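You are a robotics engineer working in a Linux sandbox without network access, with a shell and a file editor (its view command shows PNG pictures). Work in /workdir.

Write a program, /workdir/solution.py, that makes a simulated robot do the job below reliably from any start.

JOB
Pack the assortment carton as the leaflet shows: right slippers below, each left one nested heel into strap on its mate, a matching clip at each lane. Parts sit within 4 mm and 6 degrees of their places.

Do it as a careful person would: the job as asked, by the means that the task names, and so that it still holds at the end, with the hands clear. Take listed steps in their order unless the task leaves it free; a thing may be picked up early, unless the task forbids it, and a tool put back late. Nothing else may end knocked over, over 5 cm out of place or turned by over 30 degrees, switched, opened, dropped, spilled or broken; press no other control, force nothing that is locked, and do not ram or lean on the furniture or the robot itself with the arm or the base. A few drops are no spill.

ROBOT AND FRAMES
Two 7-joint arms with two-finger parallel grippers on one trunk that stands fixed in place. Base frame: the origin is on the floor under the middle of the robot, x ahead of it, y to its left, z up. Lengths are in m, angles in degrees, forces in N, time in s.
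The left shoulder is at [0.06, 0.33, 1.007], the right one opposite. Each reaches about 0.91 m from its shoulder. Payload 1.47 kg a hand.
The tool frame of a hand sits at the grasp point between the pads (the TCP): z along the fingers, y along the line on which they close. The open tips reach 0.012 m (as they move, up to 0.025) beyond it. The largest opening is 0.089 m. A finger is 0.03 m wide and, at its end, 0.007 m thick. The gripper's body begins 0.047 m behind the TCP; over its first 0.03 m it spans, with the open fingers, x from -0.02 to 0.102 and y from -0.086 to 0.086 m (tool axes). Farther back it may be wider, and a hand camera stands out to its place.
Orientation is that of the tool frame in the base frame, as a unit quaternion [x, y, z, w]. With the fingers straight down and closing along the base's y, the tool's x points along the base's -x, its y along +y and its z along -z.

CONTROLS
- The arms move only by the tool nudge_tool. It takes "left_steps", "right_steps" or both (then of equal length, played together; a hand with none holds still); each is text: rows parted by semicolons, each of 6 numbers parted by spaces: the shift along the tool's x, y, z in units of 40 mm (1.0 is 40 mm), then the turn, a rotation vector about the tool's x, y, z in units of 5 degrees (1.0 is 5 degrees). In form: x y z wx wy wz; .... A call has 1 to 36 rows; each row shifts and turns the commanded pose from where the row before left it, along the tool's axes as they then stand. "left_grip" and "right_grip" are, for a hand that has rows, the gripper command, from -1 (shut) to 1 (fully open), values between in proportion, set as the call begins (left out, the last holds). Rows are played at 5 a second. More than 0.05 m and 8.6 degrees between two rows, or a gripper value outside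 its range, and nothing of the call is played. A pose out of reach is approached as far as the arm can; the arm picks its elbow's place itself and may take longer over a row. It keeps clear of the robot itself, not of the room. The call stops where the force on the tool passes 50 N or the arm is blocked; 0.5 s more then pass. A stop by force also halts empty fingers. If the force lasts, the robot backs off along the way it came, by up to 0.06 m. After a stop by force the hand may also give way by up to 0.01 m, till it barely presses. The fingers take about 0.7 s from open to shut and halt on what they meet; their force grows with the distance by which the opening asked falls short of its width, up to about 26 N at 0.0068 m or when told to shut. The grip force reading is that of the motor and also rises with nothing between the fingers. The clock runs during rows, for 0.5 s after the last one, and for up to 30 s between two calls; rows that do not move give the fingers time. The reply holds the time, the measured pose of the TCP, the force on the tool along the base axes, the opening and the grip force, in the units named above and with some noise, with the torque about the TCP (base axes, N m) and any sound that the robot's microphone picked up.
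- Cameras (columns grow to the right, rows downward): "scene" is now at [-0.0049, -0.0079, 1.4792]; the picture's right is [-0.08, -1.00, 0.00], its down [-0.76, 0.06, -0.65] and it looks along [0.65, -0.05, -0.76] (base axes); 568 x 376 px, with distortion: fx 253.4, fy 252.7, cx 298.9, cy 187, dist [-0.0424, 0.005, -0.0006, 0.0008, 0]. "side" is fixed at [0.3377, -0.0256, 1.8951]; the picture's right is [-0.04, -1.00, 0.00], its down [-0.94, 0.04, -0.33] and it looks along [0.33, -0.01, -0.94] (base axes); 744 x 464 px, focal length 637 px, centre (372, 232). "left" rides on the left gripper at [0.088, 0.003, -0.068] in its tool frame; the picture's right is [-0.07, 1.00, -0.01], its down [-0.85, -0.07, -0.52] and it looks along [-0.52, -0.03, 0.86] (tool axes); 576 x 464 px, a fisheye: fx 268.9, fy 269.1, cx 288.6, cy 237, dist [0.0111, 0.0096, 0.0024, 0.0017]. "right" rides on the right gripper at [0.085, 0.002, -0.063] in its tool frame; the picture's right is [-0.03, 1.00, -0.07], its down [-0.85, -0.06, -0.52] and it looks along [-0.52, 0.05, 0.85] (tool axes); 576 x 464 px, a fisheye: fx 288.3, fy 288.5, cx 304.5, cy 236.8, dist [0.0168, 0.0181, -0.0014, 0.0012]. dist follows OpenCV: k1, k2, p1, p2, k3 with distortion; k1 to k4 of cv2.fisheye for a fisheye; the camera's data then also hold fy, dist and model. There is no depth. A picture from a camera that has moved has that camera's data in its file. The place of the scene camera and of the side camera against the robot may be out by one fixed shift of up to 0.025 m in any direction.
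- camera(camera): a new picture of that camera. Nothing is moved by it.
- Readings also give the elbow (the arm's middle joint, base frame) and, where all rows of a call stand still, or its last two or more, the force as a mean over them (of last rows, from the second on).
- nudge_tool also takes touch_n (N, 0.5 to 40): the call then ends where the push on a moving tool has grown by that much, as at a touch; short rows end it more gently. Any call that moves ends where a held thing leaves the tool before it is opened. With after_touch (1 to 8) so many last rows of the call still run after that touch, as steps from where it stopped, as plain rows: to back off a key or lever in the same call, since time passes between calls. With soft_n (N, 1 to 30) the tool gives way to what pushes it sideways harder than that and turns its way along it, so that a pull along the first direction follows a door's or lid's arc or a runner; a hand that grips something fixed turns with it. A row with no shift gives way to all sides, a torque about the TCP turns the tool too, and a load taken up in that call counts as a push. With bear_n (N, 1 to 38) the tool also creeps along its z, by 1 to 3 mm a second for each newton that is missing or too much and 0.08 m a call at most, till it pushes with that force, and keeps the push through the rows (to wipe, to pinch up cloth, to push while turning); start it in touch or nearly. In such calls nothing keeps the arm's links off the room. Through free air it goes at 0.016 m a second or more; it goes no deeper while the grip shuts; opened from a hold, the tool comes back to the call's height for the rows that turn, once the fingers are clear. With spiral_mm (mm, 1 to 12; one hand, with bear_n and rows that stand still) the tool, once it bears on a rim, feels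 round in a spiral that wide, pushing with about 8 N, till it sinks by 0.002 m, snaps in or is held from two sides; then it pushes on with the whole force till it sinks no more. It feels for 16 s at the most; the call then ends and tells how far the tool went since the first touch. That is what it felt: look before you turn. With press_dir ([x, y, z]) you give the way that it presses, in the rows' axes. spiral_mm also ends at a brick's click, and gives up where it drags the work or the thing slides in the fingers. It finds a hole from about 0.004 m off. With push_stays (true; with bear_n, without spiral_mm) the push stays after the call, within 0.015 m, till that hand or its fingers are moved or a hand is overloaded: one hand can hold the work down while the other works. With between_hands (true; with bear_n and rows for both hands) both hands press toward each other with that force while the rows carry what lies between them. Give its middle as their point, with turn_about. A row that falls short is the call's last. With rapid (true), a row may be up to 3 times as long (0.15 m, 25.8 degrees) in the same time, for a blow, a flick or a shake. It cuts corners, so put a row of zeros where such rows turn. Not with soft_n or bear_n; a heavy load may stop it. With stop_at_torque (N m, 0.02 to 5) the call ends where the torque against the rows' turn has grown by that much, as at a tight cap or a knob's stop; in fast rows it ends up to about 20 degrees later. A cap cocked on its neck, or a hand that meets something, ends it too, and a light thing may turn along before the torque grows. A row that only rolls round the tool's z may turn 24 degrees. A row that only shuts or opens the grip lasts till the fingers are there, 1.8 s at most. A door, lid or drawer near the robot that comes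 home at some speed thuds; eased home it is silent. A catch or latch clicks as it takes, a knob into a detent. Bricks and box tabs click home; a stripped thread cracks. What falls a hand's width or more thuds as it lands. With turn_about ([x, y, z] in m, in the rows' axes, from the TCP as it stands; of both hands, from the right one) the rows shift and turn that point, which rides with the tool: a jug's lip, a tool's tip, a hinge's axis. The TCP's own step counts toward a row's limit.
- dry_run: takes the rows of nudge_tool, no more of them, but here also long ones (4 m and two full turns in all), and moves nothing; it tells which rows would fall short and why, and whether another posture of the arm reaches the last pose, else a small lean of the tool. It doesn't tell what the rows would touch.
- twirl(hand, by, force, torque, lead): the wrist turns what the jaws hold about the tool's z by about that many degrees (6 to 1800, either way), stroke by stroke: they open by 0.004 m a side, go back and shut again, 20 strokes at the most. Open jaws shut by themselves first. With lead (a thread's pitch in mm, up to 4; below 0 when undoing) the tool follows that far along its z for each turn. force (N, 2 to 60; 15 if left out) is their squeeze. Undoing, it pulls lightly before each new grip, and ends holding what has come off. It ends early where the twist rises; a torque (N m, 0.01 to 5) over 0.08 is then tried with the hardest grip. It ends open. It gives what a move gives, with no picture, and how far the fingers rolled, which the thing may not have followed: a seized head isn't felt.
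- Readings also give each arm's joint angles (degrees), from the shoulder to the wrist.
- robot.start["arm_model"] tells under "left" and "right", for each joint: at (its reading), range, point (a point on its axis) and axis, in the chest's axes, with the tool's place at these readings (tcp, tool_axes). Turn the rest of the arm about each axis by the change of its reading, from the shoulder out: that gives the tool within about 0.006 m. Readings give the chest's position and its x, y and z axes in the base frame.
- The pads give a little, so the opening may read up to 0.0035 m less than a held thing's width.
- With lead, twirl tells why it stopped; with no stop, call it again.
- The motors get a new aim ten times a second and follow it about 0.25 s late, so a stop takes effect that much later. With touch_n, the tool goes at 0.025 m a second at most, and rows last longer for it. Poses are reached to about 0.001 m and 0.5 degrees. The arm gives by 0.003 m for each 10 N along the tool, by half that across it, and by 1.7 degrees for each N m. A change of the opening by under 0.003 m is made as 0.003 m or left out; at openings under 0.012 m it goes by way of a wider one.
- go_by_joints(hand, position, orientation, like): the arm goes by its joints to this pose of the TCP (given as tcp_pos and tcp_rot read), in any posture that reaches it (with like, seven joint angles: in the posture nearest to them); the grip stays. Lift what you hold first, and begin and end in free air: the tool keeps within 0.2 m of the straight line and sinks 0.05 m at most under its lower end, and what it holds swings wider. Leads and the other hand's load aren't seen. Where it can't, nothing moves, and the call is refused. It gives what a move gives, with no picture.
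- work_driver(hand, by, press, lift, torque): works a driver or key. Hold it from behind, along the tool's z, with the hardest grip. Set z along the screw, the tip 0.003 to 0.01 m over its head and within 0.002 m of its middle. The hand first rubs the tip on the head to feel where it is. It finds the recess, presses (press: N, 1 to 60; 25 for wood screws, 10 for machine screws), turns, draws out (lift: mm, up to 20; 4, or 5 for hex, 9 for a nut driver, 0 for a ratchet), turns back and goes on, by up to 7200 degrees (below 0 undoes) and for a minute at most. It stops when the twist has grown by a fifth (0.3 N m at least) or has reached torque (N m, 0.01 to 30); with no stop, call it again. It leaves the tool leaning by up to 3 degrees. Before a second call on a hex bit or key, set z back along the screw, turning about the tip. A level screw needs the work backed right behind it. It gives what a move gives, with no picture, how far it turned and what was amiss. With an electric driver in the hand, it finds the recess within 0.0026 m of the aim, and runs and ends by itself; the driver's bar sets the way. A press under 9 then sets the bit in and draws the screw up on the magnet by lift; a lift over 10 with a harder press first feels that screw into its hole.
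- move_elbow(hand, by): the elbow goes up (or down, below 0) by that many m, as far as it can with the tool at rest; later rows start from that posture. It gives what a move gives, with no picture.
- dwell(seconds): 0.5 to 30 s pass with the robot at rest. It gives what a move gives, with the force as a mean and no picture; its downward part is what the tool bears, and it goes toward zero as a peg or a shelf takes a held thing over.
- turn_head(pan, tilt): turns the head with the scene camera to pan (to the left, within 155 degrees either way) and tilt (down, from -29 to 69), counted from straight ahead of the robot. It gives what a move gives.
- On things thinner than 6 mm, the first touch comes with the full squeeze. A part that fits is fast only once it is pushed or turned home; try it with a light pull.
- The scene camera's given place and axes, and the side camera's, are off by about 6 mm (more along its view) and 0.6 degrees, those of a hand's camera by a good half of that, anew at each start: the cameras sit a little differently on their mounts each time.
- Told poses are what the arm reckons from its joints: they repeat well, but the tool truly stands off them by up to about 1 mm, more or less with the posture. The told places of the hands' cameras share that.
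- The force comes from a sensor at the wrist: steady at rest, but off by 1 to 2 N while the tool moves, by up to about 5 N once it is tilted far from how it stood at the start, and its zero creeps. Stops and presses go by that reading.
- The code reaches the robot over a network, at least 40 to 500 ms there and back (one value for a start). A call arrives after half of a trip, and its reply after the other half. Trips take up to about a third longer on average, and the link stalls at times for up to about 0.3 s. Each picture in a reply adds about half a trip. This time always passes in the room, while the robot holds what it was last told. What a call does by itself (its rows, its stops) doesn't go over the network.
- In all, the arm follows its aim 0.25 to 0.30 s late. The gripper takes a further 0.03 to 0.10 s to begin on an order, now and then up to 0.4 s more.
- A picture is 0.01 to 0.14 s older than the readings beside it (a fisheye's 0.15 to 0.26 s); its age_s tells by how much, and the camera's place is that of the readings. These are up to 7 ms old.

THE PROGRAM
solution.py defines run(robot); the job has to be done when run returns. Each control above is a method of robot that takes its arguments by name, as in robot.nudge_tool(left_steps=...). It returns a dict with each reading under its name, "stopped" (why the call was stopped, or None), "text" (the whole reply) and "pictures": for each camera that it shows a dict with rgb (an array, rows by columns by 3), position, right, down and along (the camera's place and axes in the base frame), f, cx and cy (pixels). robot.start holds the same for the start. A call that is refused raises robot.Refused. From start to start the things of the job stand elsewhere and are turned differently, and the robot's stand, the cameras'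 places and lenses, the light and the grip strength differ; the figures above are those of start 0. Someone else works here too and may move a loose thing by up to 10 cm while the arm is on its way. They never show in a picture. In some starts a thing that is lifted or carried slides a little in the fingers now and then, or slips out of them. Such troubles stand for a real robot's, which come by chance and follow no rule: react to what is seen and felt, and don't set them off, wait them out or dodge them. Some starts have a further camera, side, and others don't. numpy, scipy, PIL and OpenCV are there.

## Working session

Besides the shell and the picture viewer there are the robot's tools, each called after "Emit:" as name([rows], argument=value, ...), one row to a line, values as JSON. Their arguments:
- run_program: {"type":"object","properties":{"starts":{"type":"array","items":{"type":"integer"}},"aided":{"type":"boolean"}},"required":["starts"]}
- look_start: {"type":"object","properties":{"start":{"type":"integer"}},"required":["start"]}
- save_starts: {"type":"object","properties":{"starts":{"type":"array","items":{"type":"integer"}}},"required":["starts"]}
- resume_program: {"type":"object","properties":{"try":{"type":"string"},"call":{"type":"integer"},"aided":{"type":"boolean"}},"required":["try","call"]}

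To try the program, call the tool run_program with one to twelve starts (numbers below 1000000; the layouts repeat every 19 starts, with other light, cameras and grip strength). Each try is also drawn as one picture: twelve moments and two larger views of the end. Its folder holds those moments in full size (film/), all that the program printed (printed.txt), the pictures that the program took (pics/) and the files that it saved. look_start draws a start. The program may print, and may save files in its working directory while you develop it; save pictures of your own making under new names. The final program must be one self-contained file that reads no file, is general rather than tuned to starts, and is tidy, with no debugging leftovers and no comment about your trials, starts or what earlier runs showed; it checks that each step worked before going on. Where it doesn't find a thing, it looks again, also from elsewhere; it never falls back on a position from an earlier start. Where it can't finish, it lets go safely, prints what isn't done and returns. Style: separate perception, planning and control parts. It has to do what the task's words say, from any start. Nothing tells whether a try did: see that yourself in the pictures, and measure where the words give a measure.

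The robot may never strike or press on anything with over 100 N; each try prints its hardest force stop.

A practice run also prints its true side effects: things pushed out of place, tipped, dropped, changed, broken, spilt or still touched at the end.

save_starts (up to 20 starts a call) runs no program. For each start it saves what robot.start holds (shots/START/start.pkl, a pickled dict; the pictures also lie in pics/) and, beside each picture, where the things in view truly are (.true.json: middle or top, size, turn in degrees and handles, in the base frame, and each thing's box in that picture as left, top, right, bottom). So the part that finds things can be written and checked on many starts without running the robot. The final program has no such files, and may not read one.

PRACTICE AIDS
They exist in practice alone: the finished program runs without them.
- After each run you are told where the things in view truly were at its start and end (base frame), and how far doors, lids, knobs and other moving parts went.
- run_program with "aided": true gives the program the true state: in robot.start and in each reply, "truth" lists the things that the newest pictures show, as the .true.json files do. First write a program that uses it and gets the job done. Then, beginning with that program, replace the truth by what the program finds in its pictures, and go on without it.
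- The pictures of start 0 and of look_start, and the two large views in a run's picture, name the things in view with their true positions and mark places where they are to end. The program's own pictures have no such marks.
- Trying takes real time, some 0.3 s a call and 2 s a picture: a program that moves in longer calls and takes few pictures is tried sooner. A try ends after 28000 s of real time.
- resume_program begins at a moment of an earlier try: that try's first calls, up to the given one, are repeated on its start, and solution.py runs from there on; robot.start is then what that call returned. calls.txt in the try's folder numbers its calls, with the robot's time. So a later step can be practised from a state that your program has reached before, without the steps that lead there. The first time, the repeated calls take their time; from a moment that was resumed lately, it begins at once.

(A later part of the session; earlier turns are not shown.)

Emit:
run_program(starts=[169,170,171,172,173,174,175,176,177,178,179,180], aided=true)

```text
start 169: the program ran to its end; ended at 1600 s after 627 calls; force stops 0; side effects: none; picture: runs/040_start169/film.png
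truly, at the start (base frame, m): slotted end piece middle [0.683, -0.298, 0.758], turned -5.0 degrees; slotted end piece middle [0.682, -0.341, 0.758], turned -2.0 degrees; card divider middle [0.711, 0.133, 0.768], turned 167.0 degrees; card divider middle [0.705, 0.108, 0.768], turned 167.0 degrees; card divider middle [0.699, 0.082, 0.768], turned 167.0 degrees; small pink right-foot slipper middle [0.625, -0.524, 0.758], turned 162.0 degrees; small pink left-foot slipper middle [0.842, 0.273, 0.758], turned 6.0 degrees; pink size clip middle [0.573, -0.397, 0.747], turned 175.0 degrees; small green right-foot slipper middle [0.93, 0.251, 0.758], turned 14.0 degrees; small green left-foot slipper middle [0.524, -0.501, 0.758], turned 7.0 degrees; green size clip middle [0.676, -0.407, 0.747], turned 159.0 degrees; small blue right-foot slipper middle [0.608, 0.266, 0.758], turned -5.0 degrees; small blue left-foot slipper middle [0.714, -0.555, 0.758], turned -178.0 degrees; blue size clip middle [0.631, -0.383, 0.747], turned 171.0 degrees; small white right-foot slipper middle [0.886, -0.467, 0.758], turned -27.0 degrees; small white left-foot slipper middle [0.729, 0.257, 0.758], turned 14.0 degrees
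truly, at the end (base frame, m): slotted end piece middle [0.838, -0.125, 0.762], turned -98.0 degrees; slotted end piece middle [0.584, -0.09, 0.762], turned 82.0 degrees; card divider middle [0.721, -0.036, 0.767], turned 172.0 degrees; card divider middle [0.711, -0.108, 0.767], turned 172.0 degrees; card divider middle [0.702, -0.18, 0.767], turned 172.0 degrees; small pink right-foot slipper middle [0.757, -0.003, 0.762], turned -96.0 degrees; small pink left-foot slipper middle [0.694, 0.006, 0.779], turned 83.0 degrees; pink size clip middle [0.589, 0.02, 0.799], turned -97.0 degrees; small green right-foot slipper middle [0.747, -0.076, 0.762], turned -97.0 degrees; small green left-foot slipper middle [0.686, -0.067, 0.779], turned 82.0 degrees; green size clip middle [0.58, -0.053, 0.799], turned -97.0 degrees; small blue right-foot slipper middle [0.737, -0.147, 0.762], turned -97.0 degrees; small blue left-foot slipper middle [0.673, -0.139, 0.779], turned 82.0 degrees; blue size clip middle [0.57, -0.125, 0.799], turned -97.0 degrees; small white right-foot slipper middle [0.728, -0.22, 0.762], turned -98.0 degrees; small white left-foot slipper middle [0.663, -0.213, 0.778], turned 81.0 degrees
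The carton is packed.

start 170: the program ran to its end; ended at 1732 s after 663 calls; force stops 0; side effects: none; picture: runs/040_start170/film.png
truly, at the start (base frame, m): slotted end piece middle [0.721, -0.26, 0.758], turned -2.0 degrees; slotted end piece middle [0.647, -0.308, 0.758], turned -6.0 degrees; card divider middle [0.72, 0.181, 0.769], turned 169.0 degrees; card divider middle [0.715, 0.155, 0.769], turned 169.0 degrees; card divider middle [0.71, 0.129, 0.769], turned 169.0 degrees; small pink right-foot slipper middle [0.705, -0.496, 0.758], turned -176.0 degrees; small pink left-foot slipper middle [0.621, -0.444, 0.758], turned 174.0 degrees; pink size clip middle [0.534, -0.227, 0.748], turned -179.0 degrees; small green right-foot slipper middle [0.579, 0.302, 0.758], turned 9.0 degrees; small green left-foot slipper middle [0.786, 0.289, 0.758], turned 155.0 degrees; green size clip middle [0.73, -0.366, 0.748], turned -9.0 degrees; small blue right-foot slipper middle [0.52, -0.498, 0.758], turned 10.0 degrees; small blue left-foot slipper middle [0.667, 0.304, 0.758], turned 168.0 degrees; blue size clip middle [0.562, -0.337, 0.748], turned 158.0 degrees; small white right-foot slipper middle [0.917, -0.412, 0.758], turned -46.0 degrees; small white left-foot slipper middle [0.92, 0.292, 0.758], turned -6.0 degrees
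truly, at the end (base frame, m): slotted end piece middle [0.815, -0.08, 0.762], turned -95.0 degrees; slotted end piece middle [0.556, -0.056, 0.762], turned 85.0 degrees; card divider middle [0.693, 0.006, 0.768], turned 175.0 degrees; card divider middle [0.685, -0.068, 0.768], turned 175.0 degrees; card divider middle [0.679, -0.141, 0.768], turned 175.0 degrees; small pink right-foot slipper middle [0.726, 0.039, 0.762], turned -95.0 degrees; small pink left-foot slipper middle [0.665, 0.046, 0.779], turned 84.0 degrees; pink size clip middle [0.557, 0.056, 0.8], turned 85.0 degrees; small green right-foot slipper middle [0.721, -0.035, 0.762], turned -94.0 degrees; small green left-foot slipper middle [0.659, -0.028, 0.779], turned 84.0 degrees; green size clip middle [0.551, -0.017, 0.8], turned 85.0 degrees; small blue right-foot slipper middle [0.715, -0.108, 0.762], turned -96.0 degrees; small blue left-foot slipper middle [0.652, -0.103, 0.779], turned 86.0 degrees; blue size clip middle [0.544, -0.091, 0.8], turned -95.0 degrees; small white right-foot slipper middle [0.706, -0.18, 0.762], turned -95.0 degrees; small white left-foot slipper middle [0.644, -0.172, 0.779], turned 83.0 degrees
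The carton is packed.

start 171: the program ran to its end; ended at 1126 s after 564 calls; force stops 0; side effects: none; picture: runs/040_start171/film.png
truly, at the start (base frame, m): slotted end piece middle [0.682, -0.245, 0.759], turned -1.0 degrees; slotted end piece middle [0.679, -0.291, 0.759], turned 4.0 degrees; card divider middle [0.716, 0.209, 0.77], turned 170.0 degrees; card divider middle [0.712, 0.182, 0.77], turned 170.0 degrees; card divider middle [0.707, 0.156, 0.77], turned 170.0 degrees; small pink right-foot slipper middle [0.841, 0.352, 0.759], turned 7.0 degrees; small pink left-foot slipper middle [0.743, 0.322, 0.759], turned 169.0 degrees; pink size clip middle [0.712, -0.343, 0.749], turned 15.0 degrees; small green right-foot slipper middle [0.831, -0.468, 0.759], turned 14.0 degrees; small green left-foot slipper middle [0.665, 0.341, 0.759], turned -1.0 degrees; green size clip middle [0.519, -0.339, 0.749], turned -4.0 degrees; small blue right-foot slipper middle [0.723, -0.505, 0.759], turned 178.0 degrees; small blue left-foot slipper middle [0.567, 0.353, 0.759], turned -17.0 degrees; blue size clip middle [0.767, -0.335, 0.749], turned 2.0 degrees; small white right-foot slipper middle [0.633, -0.444, 0.759], turned -12.0 degrees; small white left-foot slipper middle [0.538, -0.449, 0.759], turned -23.0 degrees
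truly, at the end (base frame, m): slotted end piece middle [0.818, -0.052, 0.763], turned -91.0 degrees; slotted end piece middle [0.559, -0.044, 0.763], turned 89.0 degrees; card divider middle [0.69, 0.026, 0.769], turned 178.0 degrees; card divider middle [0.688, -0.048, 0.769], turned 178.0 degrees; card divider middle [0.687, -0.121, 0.769], turned 178.0 degrees; small pink right-foot slipper middle [0.724, 0.061, 0.763], turned -91.0 degrees; small pink left-foot slipper middle [0.659, 0.064, 0.78], turned 88.0 degrees; pink size clip middle [0.553, 0.067, 0.801], turned 88.0 degrees; small green right-foot slipper middle [0.723, -0.014, 0.763], turned -91.0 degrees; small green left-foot slipper middle [0.658, -0.011, 0.78], turned 88.0 degrees; green size clip middle [0.551, -0.007, 0.801], turned 88.0 degrees; small blue right-foot slipper middle [0.721, -0.086, 0.763], turned -91.0 degrees; small blue left-foot slipper middle [0.657, -0.083, 0.78], turned 88.0 degrees; blue size clip middle [0.549, -0.08, 0.801], turned 89.0 degrees; small white right-foot slipper middle [0.719, -0.159, 0.763], turned -90.0 degrees; small white left-foot slipper middle [0.654, -0.158, 0.78], turned 88.0 degrees
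The carton is packed.

start 172: the program ran to its end; ended at 1902 s after 716 calls; force stops 0; side effects: none; picture: runs/040_start172/film.png
truly, at the start (base frame, m): slotted end piece middle [0.679, -0.256, 0.758], turned -7.0 degrees; slotted end piece middle [0.637, -0.324, 0.758], turned -14.0 degrees; card divider middle [0.747, 0.161, 0.769], turned 173.0 degrees; card divider middle [0.744, 0.135, 0.769], turned 173.0 degrees; card divider middle [0.741, 0.109, 0.769], turned 173.0 degrees; small pink right-foot slipper middle [0.795, -0.506, 0.758], turned 138.0 degrees; small pink left-foot slipper middle [0.773, 0.315, 0.758], turned 174.0 degrees; pink size clip middle [0.616, -0.371, 0.748], turned 175.0 degrees; small green right-foot slipper middle [0.873, 0.26, 0.758], turned -45.0 degrees; small green left-foot slipper middle [0.682, -0.48, 0.758], turned 8.0 degrees; green size clip middle [0.679, -0.375, 0.748], turned 143.0 degrees; small blue right-foot slipper middle [0.693, 0.35, 0.758], turned 6.0 degrees; small blue left-foot slipper middle [0.603, -0.472, 0.758], turned -178.0 degrees; blue size clip middle [0.871, -0.282, 0.748], turned 20.0 degrees; small white right-foot slipper middle [0.592, 0.278, 0.758], turned 175.0 degrees; small white left-foot slipper middle [0.521, -0.452, 0.758], turned 6.0 degrees
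truly, at the end (base frame, m): slotted end piece middle [0.812, -0.082, 0.762], turned -95.0 degrees; slotted end piece middle [0.559, -0.059, 0.762], turned 85.0 degrees; card divider middle [0.692, 0.001, 0.768], turned 175.0 degrees; card divider middle [0.686, -0.071, 0.768], turned 175.0 degrees; card divider middle [0.68, -0.143, 0.768], turned 175.0 degrees; small pink right-foot slipper middle [0.727, 0.033, 0.762], turned -96.0 degrees; small pink left-foot slipper middle [0.665, 0.04, 0.779], turned 85.0 degrees; pink size clip middle [0.559, 0.049, 0.799], turned -95.0 degrees; small green right-foot slipper middle [0.722, -0.039, 0.762], turned -94.0 degrees; small green left-foot slipper middle [0.658, -0.033, 0.779], turned 85.0 degrees; green size clip middle [0.553, -0.022, 0.799], turned -95.0 degrees; small blue right-foot slipper middle [0.713, -0.11, 0.762], turned -95.0 degrees; small blue left-foot slipper middle [0.652, -0.105, 0.779], turned 85.0 degrees; blue size clip middle [0.547, -0.095, 0.799], turned 85.0 degrees; small white right-foot slipper middle [0.708, -0.184, 0.762], turned -94.0 degrees; small white left-foot slipper middle [0.646, -0.177, 0.779], turned 85.0 degrees
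The carton is packed.

start 173: the program ran to its end; ended at 1419 s after 625 calls; force stops 0; side effects: none; picture: runs/040_start173/film.png
truly, at the start (base frame, m): slotted end piece middle [0.664, -0.294, 0.763], turned -6.0 degrees; slotted end piece middle [0.669, -0.353, 0.763], turned -6.0 degrees; card divider middle [0.734, 0.141, 0.774], turned 172.0 degrees; card divider middle [0.73, 0.114, 0.774], turned 172.0 degrees; card divider middle [0.711, 0.069, 0.769], turned 175.0 degrees; small pink right-foot slipper middle [0.507, -0.512, 0.763], turned -17.0 degrees; small pink left-foot slipper middle [0.774, 0.267, 0.763], turned -178.0 degrees; pink size clip middle [0.769, -0.398, 0.752], turned 11.0 degrees; small green right-foot slipper middle [0.706, -0.503, 0.763], turned 173.0 degrees; small green left-foot slipper middle [0.585, 0.276, 0.763], turned -14.0 degrees; green size clip middle [0.567, -0.396, 0.752], turned -20.0 degrees; small blue right-foot slipper middle [0.599, -0.505, 0.763], turned -179.0 degrees; small blue left-foot slipper middle [0.684, 0.285, 0.763], turned 171.0 degrees; blue size clip middle [0.619, -0.402, 0.752], turned -174.0 degrees; small white right-foot slipper middle [0.925, -0.392, 0.763], turned -33.0 degrees; small white left-foot slipper middle [0.88, 0.245, 0.763], turned 13.0 degrees
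truly, at the end (base frame, m): slotted end piece middle [0.828, -0.125, 0.767], turned -96.0 degrees; slotted end piece middle [0.563, -0.097, 0.767], turned 84.0 degrees; card divider middle [0.704, -0.036, 0.773], turned 174.0 degrees; card divider middle [0.696, -0.111, 0.773], turned 174.0 degrees; card divider middle [0.688, -0.186, 0.773], turned 174.0 degrees; small pink right-foot slipper middle [0.74, -0.001, 0.767], turned -96.0 degrees; small pink left-foot slipper middle [0.675, 0.005, 0.785], turned 83.0 degrees; pink size clip middle [0.565, 0.016, 0.806], turned 84.0 degrees; small green right-foot slipper middle [0.73, -0.079, 0.767], turned -96.0 degrees; small green left-foot slipper middle [0.666, -0.071, 0.785], turned 84.0 degrees; green size clip middle [0.557, -0.059, 0.806], turned 84.0 degrees; small blue right-foot slipper middle [0.724, -0.152, 0.767], turned -96.0 degrees; small blue left-foot slipper middle [0.658, -0.145, 0.785], turned 84.0 degrees; blue size clip middle [0.549, -0.136, 0.806], turned -96.0 degrees; small white right-foot slipper middle [0.717, -0.228, 0.767], turned -95.0 degrees; small white left-foot slipper middle [0.65, -0.222, 0.785], turned 82.0 degrees
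The carton is packed.

start 174: the program ran to its end; ended at 1215 s after 549 calls; force stops 0; side effects: none; picture: runs/040_start174/film.png
truly, at the start (base frame, m): slotted end piece middle [0.708, -0.299, 0.771], turned -7.0 degrees; slotted end piece middle [0.639, -0.34, 0.771], turned -2.0 degrees; card divider middle [0.745, 0.164, 0.781], turned -173.0 degrees; card divider middle [0.748, 0.138, 0.781], turned -173.0 degrees; card divider middle [0.751, 0.112, 0.781], turned -173.0 degrees; small pink right-foot slipper middle [0.61, -0.502, 0.771], turned 166.0 degrees; small pink left-foot slipper middle [0.778, 0.31, 0.771], turned 4.0 degrees; pink size clip middle [0.777, -0.41, 0.761], turned -177.0 degrees; small green right-foot slipper middle [0.809, -0.526, 0.771], turned -14.0 degrees; small green left-foot slipper middle [0.692, -0.497, 0.771], turned 167.0 degrees; green size clip middle [0.609, -0.394, 0.761], turned 152.0 degrees; small blue right-foot slipper middle [0.92, 0.28, 0.771], turned -177.0 degrees; small blue left-foot slipper middle [0.703, 0.289, 0.771], turned 4.0 degrees; blue size clip middle [0.691, -0.373, 0.761], turned -178.0 degrees; small white right-foot slipper middle [0.606, 0.262, 0.771], turned 154.0 degrees; small white left-foot slipper middle [0.511, -0.519, 0.771], turned -19.0 degrees
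truly, at the end (base frame, m): slotted end piece middle [0.813, -0.108, 0.775], turned -96.0 degrees; slotted end piece middle [0.56, -0.082, 0.775], turned 84.0 degrees; card divider middle [0.695, -0.023, 0.78], turned 174.0 degrees; card divider middle [0.686, -0.095, 0.78], turned 174.0 degrees; card divider middle [0.678, -0.167, 0.78], turned 174.0 degrees; small pink right-foot slipper middle [0.73, 0.009, 0.775], turned -96.0 degrees; small pink left-foot slipper middle [0.666, 0.016, 0.791], turned 81.0 degrees; pink size clip middle [0.562, 0.027, 0.812], turned -96.0 degrees; small green right-foot slipper middle [0.722, -0.061, 0.775], turned -95.0 degrees; small green left-foot slipper middle [0.658, -0.056, 0.791], turned 83.0 degrees; green size clip middle [0.554, -0.045, 0.812], turned -96.0 degrees; small blue right-foot slipper middle [0.712, -0.136, 0.775], turned -96.0 degrees; small blue left-foot slipper middle [0.651, -0.129, 0.791], turned 84.0 degrees; blue size clip middle [0.547, -0.117, 0.812], turned -96.0 degrees; small white right-foot slipper middle [0.707, -0.208, 0.775], turned -96.0 degrees; small white left-foot slipper middle [0.645, -0.2, 0.791], turned 84.0 degrees
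The carton is packed.

start 175: the program ran to its end; ended at 1307 s after 590 calls; force stops 0; side effects: none; picture: runs/040_start175/film.png
truly, at the start (base frame, m): slotted end piece middle [0.666, -0.21, 0.768], turned 0.0 degrees; slotted end piece middle [0.658, -0.27, 0.768], turned 0.0 degrees; card divider middle [0.711, 0.243, 0.778], turned -166.0 degrees; card divider middle [0.718, 0.218, 0.778], turned -166.0 degrees; card divider middle [0.724, 0.192, 0.778], turned -166.0 degrees; small pink right-foot slipper middle [0.75, 0.373, 0.768], turned 166.0 degrees; small pink left-foot slipper middle [0.557, 0.359, 0.768], turned 12.0 degrees; pink size clip middle [0.553, -0.309, 0.757], turned 2.0 degrees; small green right-foot slipper middle [0.894, -0.395, 0.768], turned 25.0 degrees; small green left-foot slipper middle [0.766, -0.438, 0.768], turned -21.0 degrees; green size clip middle [0.648, -0.324, 0.757], turned 6.0 degrees; small blue right-foot slipper middle [0.929, 0.38, 0.768], turned 170.0 degrees; small blue left-foot slipper middle [0.556, -0.463, 0.768], turned 6.0 degrees; blue size clip middle [0.79, -0.336, 0.757], turned 29.0 degrees; small white right-foot slipper middle [0.655, -0.441, 0.768], turned 6.0 degrees; small white left-foot slipper middle [0.643, 0.372, 0.768], turned -14.0 degrees
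truly, at the end (base frame, m): slotted end piece middle [0.823, -0.027, 0.772], turned -90.0 degrees; slotted end piece middle [0.567, -0.027, 0.772], turned 90.0 degrees; card divider middle [0.696, 0.045, 0.777], turned 180.0 degrees; card divider middle [0.696, -0.028, 0.777], turned 180.0 degrees; card divider middle [0.696, -0.1, 0.777], turned 180.0 degrees; small pink right-foot slipper middle [0.728, 0.079, 0.772], turned -88.0 degrees; small pink left-foot slipper middle [0.665, 0.081, 0.788], turned 89.0 degrees; pink size clip middle [0.558, 0.081, 0.809], turned 90.0 degrees; small green right-foot slipper middle [0.728, 0.007, 0.772], turned -90.0 degrees; small green left-foot slipper middle [0.662, 0.009, 0.788], turned 88.0 degrees; green size clip middle [0.558, 0.009, 0.809], turned 90.0 degrees; small blue right-foot slipper middle [0.727, -0.066, 0.772], turned -90.0 degrees; small blue left-foot slipper middle [0.664, -0.065, 0.788], turned 90.0 degrees; blue size clip middle [0.558, -0.065, 0.809], turned 90.0 degrees; small white right-foot slipper middle [0.726, -0.139, 0.772], turned -89.0 degrees; small white left-foot slipper middle [0.662, -0.137, 0.788], turned 88.0 degrees
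The carton is packed.

start 176: the program ran to its end; ended at 1381 s after 600 calls; force stops 0; side effects: none; picture: runs/040_start176/film.png
truly, at the start (base frame, m): slotted end piece middle [0.753, -0.174, 0.757], turned 1.0 degrees; slotted end piece middle [0.699, -0.217, 0.757], turned 2.0 degrees; card divider middle [0.639, 0.241, 0.767], turned -175.0 degrees; card divider middle [0.642, 0.214, 0.767], turned -175.0 degrees; card divider middle [0.644, 0.187, 0.767], turned -175.0 degrees; small pink right-foot slipper middle [0.614, 0.391, 0.757], turned -180.0 degrees; small pink left-foot slipper middle [0.701, 0.407, 0.757], turned 172.0 degrees; pink size clip middle [0.715, -0.276, 0.746], turned 33.0 degrees; small green right-foot slipper middle [0.67, -0.429, 0.757], turned -176.0 degrees; small green left-foot slipper middle [0.849, 0.398, 0.757], turned 39.0 degrees; green size clip middle [0.642, -0.296, 0.746], turned 22.0 degrees; small blue right-foot slipper middle [0.894, -0.392, 0.757], turned -10.0 degrees; small blue left-foot slipper middle [0.525, 0.384, 0.757], turned 11.0 degrees; blue size clip middle [0.576, -0.307, 0.746], turned 154.0 degrees; small white right-foot slipper middle [0.566, -0.402, 0.757], turned 8.0 degrees; small white left-foot slipper middle [0.783, -0.391, 0.757], turned -172.0 degrees
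truly, at the end (base frame, m): slotted end piece middle [0.816, 0.011, 0.761], turned -87.0 degrees; slotted end piece middle [0.557, -0.001, 0.761], turned 93.0 degrees; card divider middle [0.683, 0.079, 0.766], turned -177.0 degrees; card divider middle [0.685, 0.005, 0.766], turned -177.0 degrees; card divider middle [0.691, -0.068, 0.766], turned -177.0 degrees; small pink right-foot slipper middle [0.712, 0.115, 0.761], turned -85.0 degrees; small pink left-foot slipper middle [0.65, 0.113, 0.778], turned 93.0 degrees; pink size clip middle [0.542, 0.11, 0.799], turned 93.0 degrees; small green right-foot slipper middle [0.719, 0.045, 0.761], turned -84.0 degrees; small green left-foot slipper middle [0.652, 0.04, 0.778], turned 92.0 degrees; green size clip middle [0.546, 0.037, 0.799], turned 93.0 degrees; small blue right-foot slipper middle [0.721, -0.032, 0.761], turned -88.0 degrees; small blue left-foot slipper middle [0.658, -0.034, 0.778], turned 93.0 degrees; blue size clip middle [0.549, -0.04, 0.799], turned -87.0 degrees; small white right-foot slipper middle [0.723, -0.104, 0.761], turned -88.0 degrees; small white left-foot slipper middle [0.659, -0.108, 0.778], turned 92.0 degrees
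The carton is packed.

start 177: the program ran to its end; ended at 1644 s after 743 calls; force stops 0; side effects: none; picture: runs/040_start177/film.png
truly, at the start (base frame, m): slotted end piece middle [0.702, -0.337, 0.757], turned -12.0 degrees; slotted end piece middle [0.615, -0.368, 0.757], turned -14.0 degrees; card divider middle [0.729, 0.118, 0.767], turned 167.0 degrees; card divider middle [0.723, 0.091, 0.767], turned -13.0 degrees; card divider middle [0.717, 0.065, 0.767], turned 167.0 degrees; small pink right-foot slipper middle [0.601, 0.281, 0.757], turned -23.0 degrees; small pink left-foot slipper middle [0.714, -0.564, 0.757], turned -2.0 degrees; pink size clip middle [0.489, -0.305, 0.746], turned -15.0 degrees; small green right-foot slipper middle [0.808, -0.565, 0.757], turned -31.0 degrees; small green left-foot slipper middle [0.472, -0.55, 0.757], turned 172.0 degrees; green size clip middle [0.598, -0.45, 0.746], turned -19.0 degrees; small blue right-foot slipper middle [0.891, 0.192, 0.757], turned -162.0 degrees; small blue left-foot slipper middle [0.797, 0.231, 0.757], turned -9.0 degrees; blue size clip middle [0.699, -0.425, 0.746], turned -15.0 degrees; small white right-foot slipper middle [0.583, -0.552, 0.757], turned 12.0 degrees; small white left-foot slipper middle [0.701, 0.268, 0.757], turned -1.0 degrees
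truly, at the end (base frame, m): slotted end piece middle [0.805, -0.151, 0.761], turned -100.0 degrees; slotted end piece middle [0.547, -0.107, 0.761], turned 80.0 degrees; card divider middle [0.689, -0.056, 0.766], turned 170.0 degrees; card divider middle [0.676, -0.129, 0.766], turned -10.0 degrees; card divider middle [0.665, -0.202, 0.766], turned 170.0 degrees; small pink right-foot slipper middle [0.725, -0.022, 0.761], turned -98.0 degrees; small pink left-foot slipper middle [0.662, -0.014, 0.778], turned 81.0 degrees; pink size clip middle [0.556, 0.004, 0.799], turned -100.0 degrees; small green right-foot slipper middle [0.713, -0.098, 0.761], turned -101.0 degrees; small green left-foot slipper middle [0.651, -0.087, 0.778], turned 81.0 degrees; green size clip middle [0.544, -0.069, 0.799], turned 81.0 degrees; small blue right-foot slipper middle [0.701, -0.168, 0.761], turned -98.0 degrees; small blue left-foot slipper middle [0.639, -0.159, 0.778], turned 81.0 degrees; blue size clip middle [0.532, -0.141, 0.799], turned 80.0 degrees; small white right-foot slipper middle [0.689, -0.244, 0.761], turned -100.0 degrees; small white left-foot slipper middle [0.625, -0.231, 0.778], turned 79.0 degrees
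The carton is packed.

start 178: the program ran to its end; ended at 1557 s after 692 calls; force stops 0; side effects: none; picture: runs/040_start178/film.png
truly, at the start (base frame, m): slotted end piece middle [0.684, -0.249, 0.759], turned -9.0 degrees; slotted end piece middle [0.649, -0.288, 0.759], turned -6.0 degrees; card divider middle [0.713, 0.207, 0.769], turned 170.0 degrees; card divider middle [0.708, 0.18, 0.769], turned 170.0 degrees; card divider middle [0.704, 0.153, 0.769], turned 170.0 degrees; small pink right-foot slipper middle [0.855, -0.492, 0.759], turned -176.0 degrees; small pink left-foot slipper middle [0.525, -0.489, 0.759], turned 162.0 degrees; pink size clip middle [0.711, -0.377, 0.748], turned 20.0 degrees; small green right-foot slipper middle [0.557, 0.354, 0.759], turned 179.0 degrees; small green left-foot slipper middle [0.722, -0.48, 0.759], turned -6.0 degrees; green size clip middle [0.847, -0.315, 0.748], turned -131.0 degrees; small blue right-foot slipper middle [0.906, 0.341, 0.759], turned -174.0 degrees; small blue left-foot slipper middle [0.763, 0.349, 0.759], turned -24.0 degrees; blue size clip middle [0.516, -0.351, 0.748], turned 165.0 degrees; small white right-foot slipper middle [0.637, -0.463, 0.759], turned -9.0 degrees; small white left-foot slipper middle [0.667, 0.34, 0.759], turned -5.0 degrees
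truly, at the end (base frame, m): slotted end piece middle [0.815, -0.063, 0.763], turned -94.0 degrees; slotted end piece middle [0.55, -0.046, 0.763], turned 86.0 degrees; card divider middle [0.686, 0.02, 0.768], turned 176.0 degrees; card divider middle [0.682, -0.055, 0.768], turned 176.0 degrees; card divider middle [0.678, -0.13, 0.768], turned 176.0 degrees; small pink right-foot slipper middle [0.722, 0.054, 0.763], turned -94.0 degrees; small pink left-foot slipper middle [0.658, 0.06, 0.78], turned 86.0 degrees; pink size clip middle [0.548, 0.067, 0.802], turned 86.0 degrees; small green right-foot slipper middle [0.717, -0.02, 0.763], turned -91.0 degrees; small green left-foot slipper middle [0.652, -0.016, 0.78], turned 86.0 degrees; green size clip middle [0.543, -0.008, 0.802], turned -94.0 degrees; small blue right-foot slipper middle [0.712, -0.095, 0.763], turned -94.0 degrees; small blue left-foot slipper middle [0.647, -0.09, 0.78], turned 84.0 degrees; blue size clip middle [0.538, -0.082, 0.802], turned -94.0 degrees; small white right-foot slipper middle [0.709, -0.17, 0.763], turned -92.0 degrees; small white left-foot slipper middle [0.641, -0.167, 0.78], turned 85.0 degrees
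The carton is packed.

start 179: the program ran to its end; ended at 1343 s after 640 calls; force stops 0; side effects: none; picture: runs/040_start179/film.png
truly, at the start (base frame, m): slotted end piece middle [0.667, -0.274, 0.755], turned -2.0 degrees; slotted end piece middle [0.682, -0.333, 0.755], turned -10.0 degrees; card divider middle [0.727, 0.168, 0.766], turned -175.0 degrees; card divider middle [0.73, 0.14, 0.766], turned -175.0 degrees; card divider middle [0.732, 0.113, 0.766], turned -175.0 degrees; small pink right-foot slipper middle [0.598, 0.299, 0.755], turned -6.0 degrees; small pink left-foot slipper middle [0.618, -0.502, 0.755], turned -4.0 degrees; pink size clip middle [0.691, -0.368, 0.745], turned -9.0 degrees; small green right-foot slipper middle [0.887, -0.46, 0.755], turned -14.0 degrees; small green left-foot slipper middle [0.676, 0.297, 0.755], turned -6.0 degrees; green size clip middle [0.795, -0.411, 0.745], turned 178.0 degrees; small blue right-foot slipper middle [0.717, -0.504, 0.755], turned -16.0 degrees; small blue left-foot slipper middle [0.781, 0.296, 0.755], turned 172.0 degrees; blue size clip middle [0.561, -0.363, 0.745], turned 129.0 degrees; small white right-foot slipper middle [0.889, 0.27, 0.755], turned 174.0 degrees; small white left-foot slipper middle [0.534, -0.495, 0.755], turned 11.0 degrees
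truly, at the end (base frame, m): slotted end piece middle [0.816, -0.102, 0.759], turned -95.0 degrees; slotted end piece middle [0.552, -0.081, 0.759], turned 85.0 degrees; card divider middle [0.69, -0.017, 0.765], turned 175.0 degrees; card divider middle [0.684, -0.092, 0.765], turned 175.0 degrees; card divider middle [0.678, -0.167, 0.765], turned 175.0 degrees; small pink right-foot slipper middle [0.725, 0.018, 0.759], turned -94.0 degrees; small pink left-foot slipper middle [0.661, 0.024, 0.777], turned 86.0 degrees; pink size clip middle [0.551, 0.033, 0.798], turned 85.0 degrees; small green right-foot slipper middle [0.721, -0.058, 0.759], turned -93.0 degrees; small green left-foot slipper middle [0.654, -0.051, 0.777], turned 84.0 degrees; green size clip middle [0.545, -0.042, 0.798], turned -95.0 degrees; small blue right-foot slipper middle [0.714, -0.132, 0.759], turned -94.0 degrees; small blue left-foot slipper middle [0.648, -0.126, 0.777], turned 85.0 degrees; blue size clip middle [0.539, -0.118, 0.798], turned -95.0 degrees; small white right-foot slipper middle [0.707, -0.207, 0.759], turned -93.0 degrees; small white left-foot slipper middle [0.643, -0.202, 0.777], turned 85.0 degrees
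The carton is packed.

start 180: the program ran to its end; ended at 2181 s after 896 calls; force stops 0; side effects: none; picture: runs/040_start180/film.png
truly, at the start (base frame, m): slotted end piece middle [0.642, -0.237, 0.761], turned -8.0 degrees; slotted end piece middle [0.634, -0.296, 0.761], turned -4.0 degrees; card divider middle [0.758, 0.197, 0.771], turned -176.0 degrees; card divider middle [0.76, 0.171, 0.771], turned -176.0 degrees; card divider middle [0.762, 0.145, 0.771], turned -176.0 degrees; small pink right-foot slipper middle [0.548, -0.484, 0.761], turned 164.0 degrees; small pink left-foot slipper middle [0.738, -0.468, 0.761], turned -13.0 degrees; pink size clip middle [0.634, -0.33, 0.751], turned 172.0 degrees; small green right-foot slipper middle [0.896, -0.336, 0.761], turned 18.0 degrees; small green left-foot slipper middle [0.551, 0.325, 0.761], turned -172.0 degrees; green size clip middle [0.692, -0.354, 0.751], turned 19.0 degrees; small blue right-foot slipper middle [0.722, 0.313, 0.761], turned -10.0 degrees; small blue left-foot slipper middle [0.638, -0.435, 0.761], turned 2.0 degrees; blue size clip middle [0.573, -0.335, 0.751], turned 174.0 degrees; small white right-foot slipper middle [0.86, 0.362, 0.761], turned 4.0 degrees; small white left-foot slipper middle [0.634, 0.316, 0.761], turned 16.0 degrees
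truly, at the end (base frame, m): slotted end piece middle [0.81, -0.047, 0.765], turned -91.0 degrees; slotted end piece middle [0.556, -0.044, 0.765], turned 89.0 degrees; card divider middle [0.684, 0.026, 0.77], turned 179.0 degrees; card divider middle [0.683, -0.046, 0.77], turned 179.0 degrees; card divider middle [0.682, -0.118, 0.77], turned 179.0 degrees; small pink right-foot slipper middle [0.715, 0.061, 0.765], turned -92.0 degrees; small pink left-foot slipper middle [0.654, 0.063, 0.782], turned 89.0 degrees; pink size clip middle [0.548, 0.065, 0.802], turned -91.0 degrees; small green right-foot slipper middle [0.714, -0.013, 0.765], turned -94.0 degrees; small green left-foot slipper middle [0.652, -0.009, 0.782], turned 88.0 degrees; green size clip middle [0.547, -0.007, 0.802], turned 89.0 degrees; small blue right-foot slipper middle [0.713, -0.083, 0.765], turned -90.0 degrees; small blue left-foot slipper middle [0.652, -0.08, 0.782], turned 87.0 degrees; blue size clip middle [0.546, -0.078, 0.802], turned -91.0 degrees; small white right-foot slipper middle [0.713, -0.155, 0.765], turned -92.0 degrees; small white left-foot slipper middle [0.651, -0.153, 0.782], turned 89.0 degrees
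The carton is packed.
```

```bash
cd /workdir; ./sm 040 2>&1 | tail -40; cd dev; python finals.py '040*' 2>&1 | tail -40
```

```text
# 169 627|1599 OK 0.82 real 1699s slides 1 |  
# 170 663|1731 OK 0.74 real 1953s slides 4 | 298 R3 part slipped out of fi 
# 171 564|1126 OK 0.83 real 1335s slides 3 |  
# 172 716|1901 OK 0.64 real 2072s slides 5 | 193 R1 fingers met on their w; 570 C1 part slipped out of fi 
# 173 625|1419 OK 0.69 real 1598s slides 2 | 185 LD MISS; 609 C4 MISS 
# 174 549|1214 OK 0.50 real 1376s slides 3 |  
# 175 590|1307 OK 0.58 real 1510s slides 5 | 413 L2 fingers did not find p 
# 176 600|1381 FAIL 1.19 real 1555s slides 3 | 174 MD MISS; 502 C2 part slipped out of fi | BAD right-green d4.7 a3.6 (1)
# 177 743|1644 OK 0.56 real 1925s slides 4 | 36  MISS; 157 MD MISS; 436 L1 fingers did not find p; 528 L3 TEXT+; 530 L3 slipper met on its way; 569 L3 MISS 
# 178 692|1557 OK 0.52 real 1787s slides 5 |  
# 179 640|1343 OK 0.42 real 1552s slides 3 | 86 FEP TEXT; 94 FEP part is not where it s 
# 180 896|2180 OK 0.84 real 2559s slides 8 | 331 R4 part slipped out of fi+; 598 L4 TEXT+; 600 L4 slipper met on its way 
right 48 mean [ 0.5 -0.6  0.   1.6  0.5  0. ] sd [1.1 1.3 0.  0.9 1.2 0. ] min [-2.2 -2.8 -0.   0.1 -3.1  0. ] max [3.  2.9 0.  3.4 3.1 0. ]
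  worst d [[-2.2, 2.5, 3.4, 1770.0], [3.0, 1.2, 3.2, 1761.0], [-0.8, 2.9, 3.0, 1772.0], [2.2, -2.0, 2.9, 1711.0]] yaw [[3.1, 1761.0], [-3.1, 1801.0], [2.9, 1781.0], [2.1, 1760.0], [2.0, 1750.0]]
left 48 mean [-0.5 -0.2 -0.1  1.4 -0.5  0. ] sd [1.1 1.  0.4 0.7 0.9 0. ] min [-2.6 -2.2 -0.9  0.5 -3.   0. ] max [1.5 3.  0.6 3.1 1.1 0. ]
  worst d [[-0.6, 3.0, 3.1, 1703.0], [-1.7, -2.2, 2.9, 1733.0], [-2.6, -0.8, 2.8, 1753.0], [-2.1, -1.7, 2.8, 1693.0]] yaw [[-3.0, 1740.0], [-2.1, 1782.0], [-2.1, 1802.0], [-2.0, 1751.0], [-2.0, 1753.0]]
clip 36 mean [-0.5  0.1 -0.3  1.1  0.1  0. ] sd [0.6 0.9 0.3 0.6 0.3 0. ] min [-1.6 -2.6 -0.7  0.1 -0.3  0. ] max [0.5 1.9 0.2 2.9 0.9 0. ]
  worst d [[-1.4, -2.6, 2.9, 1732.0], [0.5, 1.9, 2.0, 1761.0], [-1.1, 1.6, 2.0, 1802.0], [-1.6, -0.9, 1.9, 1770.0]] yaw [[0.9, 1690.0], [0.9, 1691.0], [0.9, 1692.0], [0.9, 1771.0], [0.7, 1712.0]]
```

```bash
cd /workdir; cat build; cat sm; cat dev/finals.py; wc -l src/*; ls runs | tail -5; ls runs/040_start180
```

```text
#!/bin/bash
# ./build dev [extra files] | final
cd /workdir
if [ "$1" = final ]; then cat src/*.py | grep -v '#dev$' > solution.py; python dev/lint.py all; else cat src/*.py dev/spy.py $2 dev/guard.py > solution.py; python dev/lint.py; fi
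wc -l solution.py
#!/usr/bin/env python
"""short summary of the latest batch (or of batch N [start ...])"""
import glob, sys, re
ds = sorted(glob.glob('/workdir/runs/*')); n = sys.argv[1] if len(sys.argv) > 1 else ds[-1].split('/')[-1][:3]
for d in sorted((d for d in ds if d.split('/')[-1].startswith(n.zfill(3))), key=lambda d: int(d.split('start')[1])):
    if sys.argv[2:] and d.split('start')[1] not in sys.argv[2:]: continue
    try: L = open(d + '/log.txt').read().split('\n')
    except Exception: continue
    bad = []; out = []; step = last = v = ''; slides = 0
    for l in L:
        l = ' '.join(l.split()); w = l.split()
        if '==' in l: step = ''.join(x[:1] for x in w[2:] if x not in ('of', 'lane', 'slipper')).upper()
        m = re.search(r'assumed T\[([^\]]*)\] y(\S+) t(\d+)', l)
        slides += bool(m and (max(abs(float(x)) for x in m[1].split()) > 3.5 or int(m[3]) > 12 or abs(float(m[2])) > 4))
        if 'BAD' in l: bad.append(w[0] + ' ' + ' '.join(w[-3:-1]))
        elif 'VERDICT' in l: v = l.replace('VERDICT ', '')
        elif any(k in l for k in ('TROUBLE', 'STOP', 'Error', 'NOTE', 'TEXT', 'MISS')) and 'left the tool' not in l and 'heard' not in l:
            t = w[1] if w[1] in ('TEXT', 'MISS') else re.sub(r'stopped in row \d+ \(\w+ hand\): |TROUBLE |the |something |has ', '', l.split(' ', 1)[1])[:22]
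            if step + t != last: out.append('%s %s %s' % (l.split('|')[0], step, t))
            else: out[-1] += '+'
            last = step + t
    print('#', d.split('start')[1], v, 'slides', slides, '|', '; '.join(out[:14]), '| BAD ' + '; '.join(bad[:3]) + ' (%d)' % len(bad) if bad else '')
"""final true errors in the true carton frame (from end pieces and dividers)"""
from data import *
import re
R=collections.defaultdict(list)
for d in sorted(sum((glob.glob('/workdir/runs/'+a) for a in sys.argv[1:]),[])):
    run=d.split('/')[-1]; L=open(d+'/log.txt').read()
    if 'packed' not in open(d+'/printed.txt').read(): continue
    V=views_of(run); T={}
    for k in sorted(V)[-4:]:
        for t in V.truth(k): T[t['name'],tuple(np.round(t['centre'][:2],1)) if 'small' not in t['name'] and 'clip' not in t['name'] else 0,round(t['centre'][1]*14) if 'divider' in t['name'] else 0]=t
    T=list(T.values()); b=bench_of(run,10**6)
    E=[t for t in T if 'piece' in t['name']]; D=[t for t in T if 'divider' in t['name']]
    if len(E)!=2 or len(D)!=3: print(run,'skip',len(E),len(D)); continue
    c=np.mean([t['centre'] for t in E+D],0)*1e3; E.sort(key=lambda t:t['centre'][0])
    yaw=np.mean([bearing(np.subtract(E[1]['centre'],E[0]['centre']))]*3+[wrap(t['yaw'],90) for t in E+D])
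    F=Pose((c[0],c[1],E[0]['centre'][2]*1e3-27*b.scale),yaw=yaw)
    for t in T:
        k='right' if 'right-foot' in t['name'] else 'left' if 'left-foot' in t['name'] else 'clip' if 'clip' in t['name'] else None
        if not k: continue
        lane=[i for i,c in enumerate(COL) if c in t['name']][0]
        w=vec({'right':31.4,'left':-31.4,'clip':-138.4}[k],(1.5-lane)*73.4,{'right':27,'left':44,'clip':65}[k])*b.scale
        e=F.inverse(vec(*t['centre'])*1e3)-w; R[k].append((*e,np.linalg.norm(e),wrap(t['yaw']-yaw+90,180),t['tilt'],int(run[9:])*10+lane))
for k,r in R.items():
    r=np.array(r); print(k,len(r),'mean',r[:,:6].mean(0),'sd',r[:,:6].std(0),'min',r[:,:6].min(0),'max',r[:,:6].max(0)); print('  worst d',r[np.argsort(-r[:,3])[:4]][:,[0,1,3,6]].round(1).tolist(),'yaw',r[np.argsort(-abs(r[:,4]))[:5]][:,[4,6]].round(1).tolist())
   145 src/10_geometry.py
   207 src/15_shapes.py
    84 src/20_view.py
   187 src/25_fit.py
   440 src/30_find.py
   445 src/40_plan.py
   161 src/60_arm.py
   656 src/70_job.py
  2325 total
040_start176
040_start177
040_start178
040_start179
040_start180
calls.txt
film
film.png
log.txt
pics
printed.txt
solution.py
state.pkl
views.pkl
```

```bash
cd /workdir; cat dev/spy.py; tail -30 runs/040_start176/log.txt | cut -c1-220
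```

```text
import pickle, time
np.set_printoptions(suppress=True, linewidth=200, precision=1)
LOG = open('log.txt', 'w'); STATE = dict(n=0, t=0, t0=time.time())
def note(*a):
    s = ' '.join(str(x) for x in a); print('%d|%.0f' % (STATE['n'], STATE['t']), '\n   '.join(' '.join(l.split()) for l in s.split('\n')).replace('[ ', '['), file=LOG, flush=True)
def rv(R): return Rotation.from_matrix(R).as_rotvec(degrees=True)
KEYS = {END_PIECE: 'piece', DIVIDER: 'divider', RIGHT_SLIPPER: 'right-foot', LEFT_SLIPPER: 'left-foot', CLIP: 'clip'}
COL = ['pink', 'green', 'blue', 'white']
def name(t): return KEYS.get(t.shape, '?').replace('-foot', '') + ('' if t.lane is None else '-' + COL[t.lane])
def true_of(f, T):
    c = [t for t in T if KEYS.get(f.shape, '?') in t['name'] and (f.lane is None or COL[f.lane] in t['name'])]
    return min(c, key=lambda t: np.linalg.norm(vec(*t['centre'])*1e3 - f.middle), default=None)
def versus(f, *views):
    t = true_of(f, [t for v in views for t in getattr(v, 'truth', None) or []])
    if t is None: return '-'
    return 'T%s y%.1f t%d' % ((vec(*t['centre'])*1e3 - f.middle) @ f.pose.R, wrap(t['yaw'] - f.pose.yaw, f.shape.period), t['tilt'])
def heard(arm, r):
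    arm.text = r['text']
    extra = {k: v for k, v in r.items() if not k.startswith(('left', 'right', 'chest', 'head', 'truth', 'pictures', 'text', 'time', 'stop'))}
    if r['stopped'] and 'as much' not in r['stopped']: note('STOP', r['stopped'][:70], 'w%.1f' % arm.opening, arm.force, np.round(r[arm.side + '_joint angles']))
    if extra: note('EXTRA', str(extra)[:150])
    odd = [l for l in r['text'].split('\n') if l.strip() and not l.startswith(('left_', 'right_', 'chest', 'head', 'time_s')) and l != r['stopped'] and 'joints allow' not in l and 'as much as' not in l and 'left the tool' not in l]
    if odd: note('TEXT', ' / '.join(odd)[:300], arm.joints.round())
class Spy:
    def __init__(s, robot): s.r = robot; s.Refused = robot.Refused; s.start = robot.start
    def __getattr__(s, k):
        def call(**kw):
            STATE['n'] += 1; r = getattr(s.r, k)(**kw); STATE['t'] = r.get('time_s', STATE['t'])
            if k == 'camera': s.last = r
            return r
        return call
VIEWS = None
def keep(arm, view):
    global VIEWS
    r = arm.robot.last; view.truth, view.number = r.get('truth'), STATE['n']; VIEWS = VIEWS or open('views.pkl', 'wb')
    p = dict(r['pictures'][arm.side]); p['rgb'] = cv2.imencode('.jpg', np.asarray(p['rgb'], np.uint8), [cv2.IMWRITE_JPEG_QUALITY, 93, cv2.IMWRITE_JPEG_SAMPLING_FACTOR, cv2.IMWRITE_JPEG_SAMPLING_FACTOR_444])[1]
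    pickle.dump((STATE['n'], p, view.hand.p, view.hand.R, view.opening, arm.mount_error.p, arm.mount_error.R, view.cast, view.truth, arm.load and freeze(arm.load)), VIEWS); VIEWS.flush()
def thaw_thing(f):
    t = Thing({v: k for k, v in KEYS.items()}.get(f[0], CARTON), Pose(f[1], f[2]), f[3], f[4]); t.lane = f[5]; return t
def thaw_more(b, S):
    if 'spots' in S: b.missing = [thaw_thing(f) for f in S['missing']]; b.spots = S['spots']; b.fixtures = [Box(Pose(p, R), lo, hi) for p, R, lo, hi in S['fixtures']]
def freeze(t): return (KEYS.get(t.shape), t.pose.p, t.pose.R, t.scale, t.match, t.lane)
def snapshot(P):
    b = P.bench
    STATE.setdefault('snaps', {})[STATE['n']] = dict(carton=freeze(b.carton), parts=[freeze(t) for t in b.parts], tints=b.lane_tints, leaflet=(b.leaflet.pose.p, b.leaflet.pose.R, b.leaflet.low, b.leaflet.high),
        missing=[freeze(t) for t in b.missing], spots=list(b.spots), fixtures=[(x.pose.p, x.pose.R, x.low, x.high) for x in b.fixtures],
        arms={a.side: (a.mount.p, a.mount.R, a.mount_error.p, a.mount_error.R, a.cast) for a in P.arms}, offsets={a.side: a.offset for a in P.arms})
    pickle.dump(STATE, open('state.pkl', 'wb'))
def verdict(P):
    if not P.bench or not P.bench.leaflet: return
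    b = P.bench; snapshot(P)
    if not any(a.load for a in P.arms):
        for a in P.arms: P.park(a)
    T = P.arms[0].robot.camera(camera='scene').get('truth'); worst = 0; out = []
    for place in P.places:
        f = Thing(place.shape, place.pose(b), b.scale); f.lane = place.lane; part = P.part_for(place); t = true_of(f, T or [])
        if t:
            e = (vec(*t['centre'])*1e3 - f.at(0, -1.0*(place.shape in SLIPPERS), f.shape.size[2]/2)) @ b.carton.pose.R; a = np.hypot(wrap(t['yaw'] - f.pose.yaw, f.shape.period), t['tilt']); d = np.linalg.norm(e)
        elif part: (d, a), e = place.error(b, part), 'own'
        else: d, a, e = 99, 99, 'lost'
        worst = max(worst, d/4, a/6); out.append('\n%s %s d%.1f a%.1f%s' % (name(f), e, d, a, ' BAD' if d > 4 or a > 6 else ''))
    note('VERDICT', 'OK' if worst < 1 else 'FAIL', '%.2f' % worst, 'real %.0fs' % (time.time() - STATE['t0']), *out)
593|1363 track clip-blue 0.85 [-0.1 0.1 -0. ] t0 T[-0.2 -0.2 -0.2] y0.3 t0
598|1375 carton 0.84 [-0.9 -0.2 0.1] -0.02
598|1375 present piece 0.38
598|1375 present piece 0.62
598|1375 present divider 0.81
598|1375 present divider 0.83
598|1375 track right-green 0.63 [-0.2 -0.3 0. ] t0 T[-1.9 0.6 -0.1] y0.6 t0
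598|1375 track right-pink 0.65 [0.2 -0.4 -0. ] t0 T[-1.4 0.2 -0.1] y0.7 t0
598|1375 track left-green 0.73 [0.2 0.3 -0. ] t0 T[0.7 -1.8 -0.2] y-0.1 t0
598|1375 track left-pink 0.75 [-0.1 0.2 -0. ] t0 T[1.5 -1.7 -0.2] y0.5 t0
598|1375 track clip-pink 0.87 [0.2 0.1 -0. ] t0 T[0.4 -0.2 -0.3] y0.6 t0
598|1375 track clip-green 0.82 [-0.2 -0. -0. ] t0 T[-0.7 1. -0.3] y1.1 t0
600|1381 VERDICT FAIL 1.19 real 1555s
   piece [1.2 2.1 -0.1] d2.4 a0.6
   piece [1.5 0.8 -0.1] d1.7 a0.6
   divider [2.9 2.1 -0.7] d3.6 a0.6
   divider [-0.1 1.5 -0.7] d1.6 a0.6
   divider [1. 1.7 -0.7] d2.1 a0.6
   right-pink [-0.6 -0.4 -0.1] d0.7 a2.6
   right-green [3.6 3.1 -0.1] d4.7 a3.6 BAD
   right-blue [2.4 -0.1 -0.1] d2.4 a0.4
   right-white [1.4 1.7 -0.1] d2.2 a0.4
   left-pink [1.4 0.2 -0.2] d1.4 a0.6
   left-green [0.3 0.9 -0.2] d1.0 a0.4
   left-blue [3.3 0.5 -0.2] d3.3 a0.6
   left-white [1.2 0.3 -0.2] d1.3 a0.4
   clip-pink [0.5 1.6 -0.3] d1.7 a0.6
   clip-green [1.5 2.3 -0.3] d2.8 a0.6
   clip-blue [1.3 -1. -0.3] d1.6 a0.6
   clip-white own d0.8 a0.5
```

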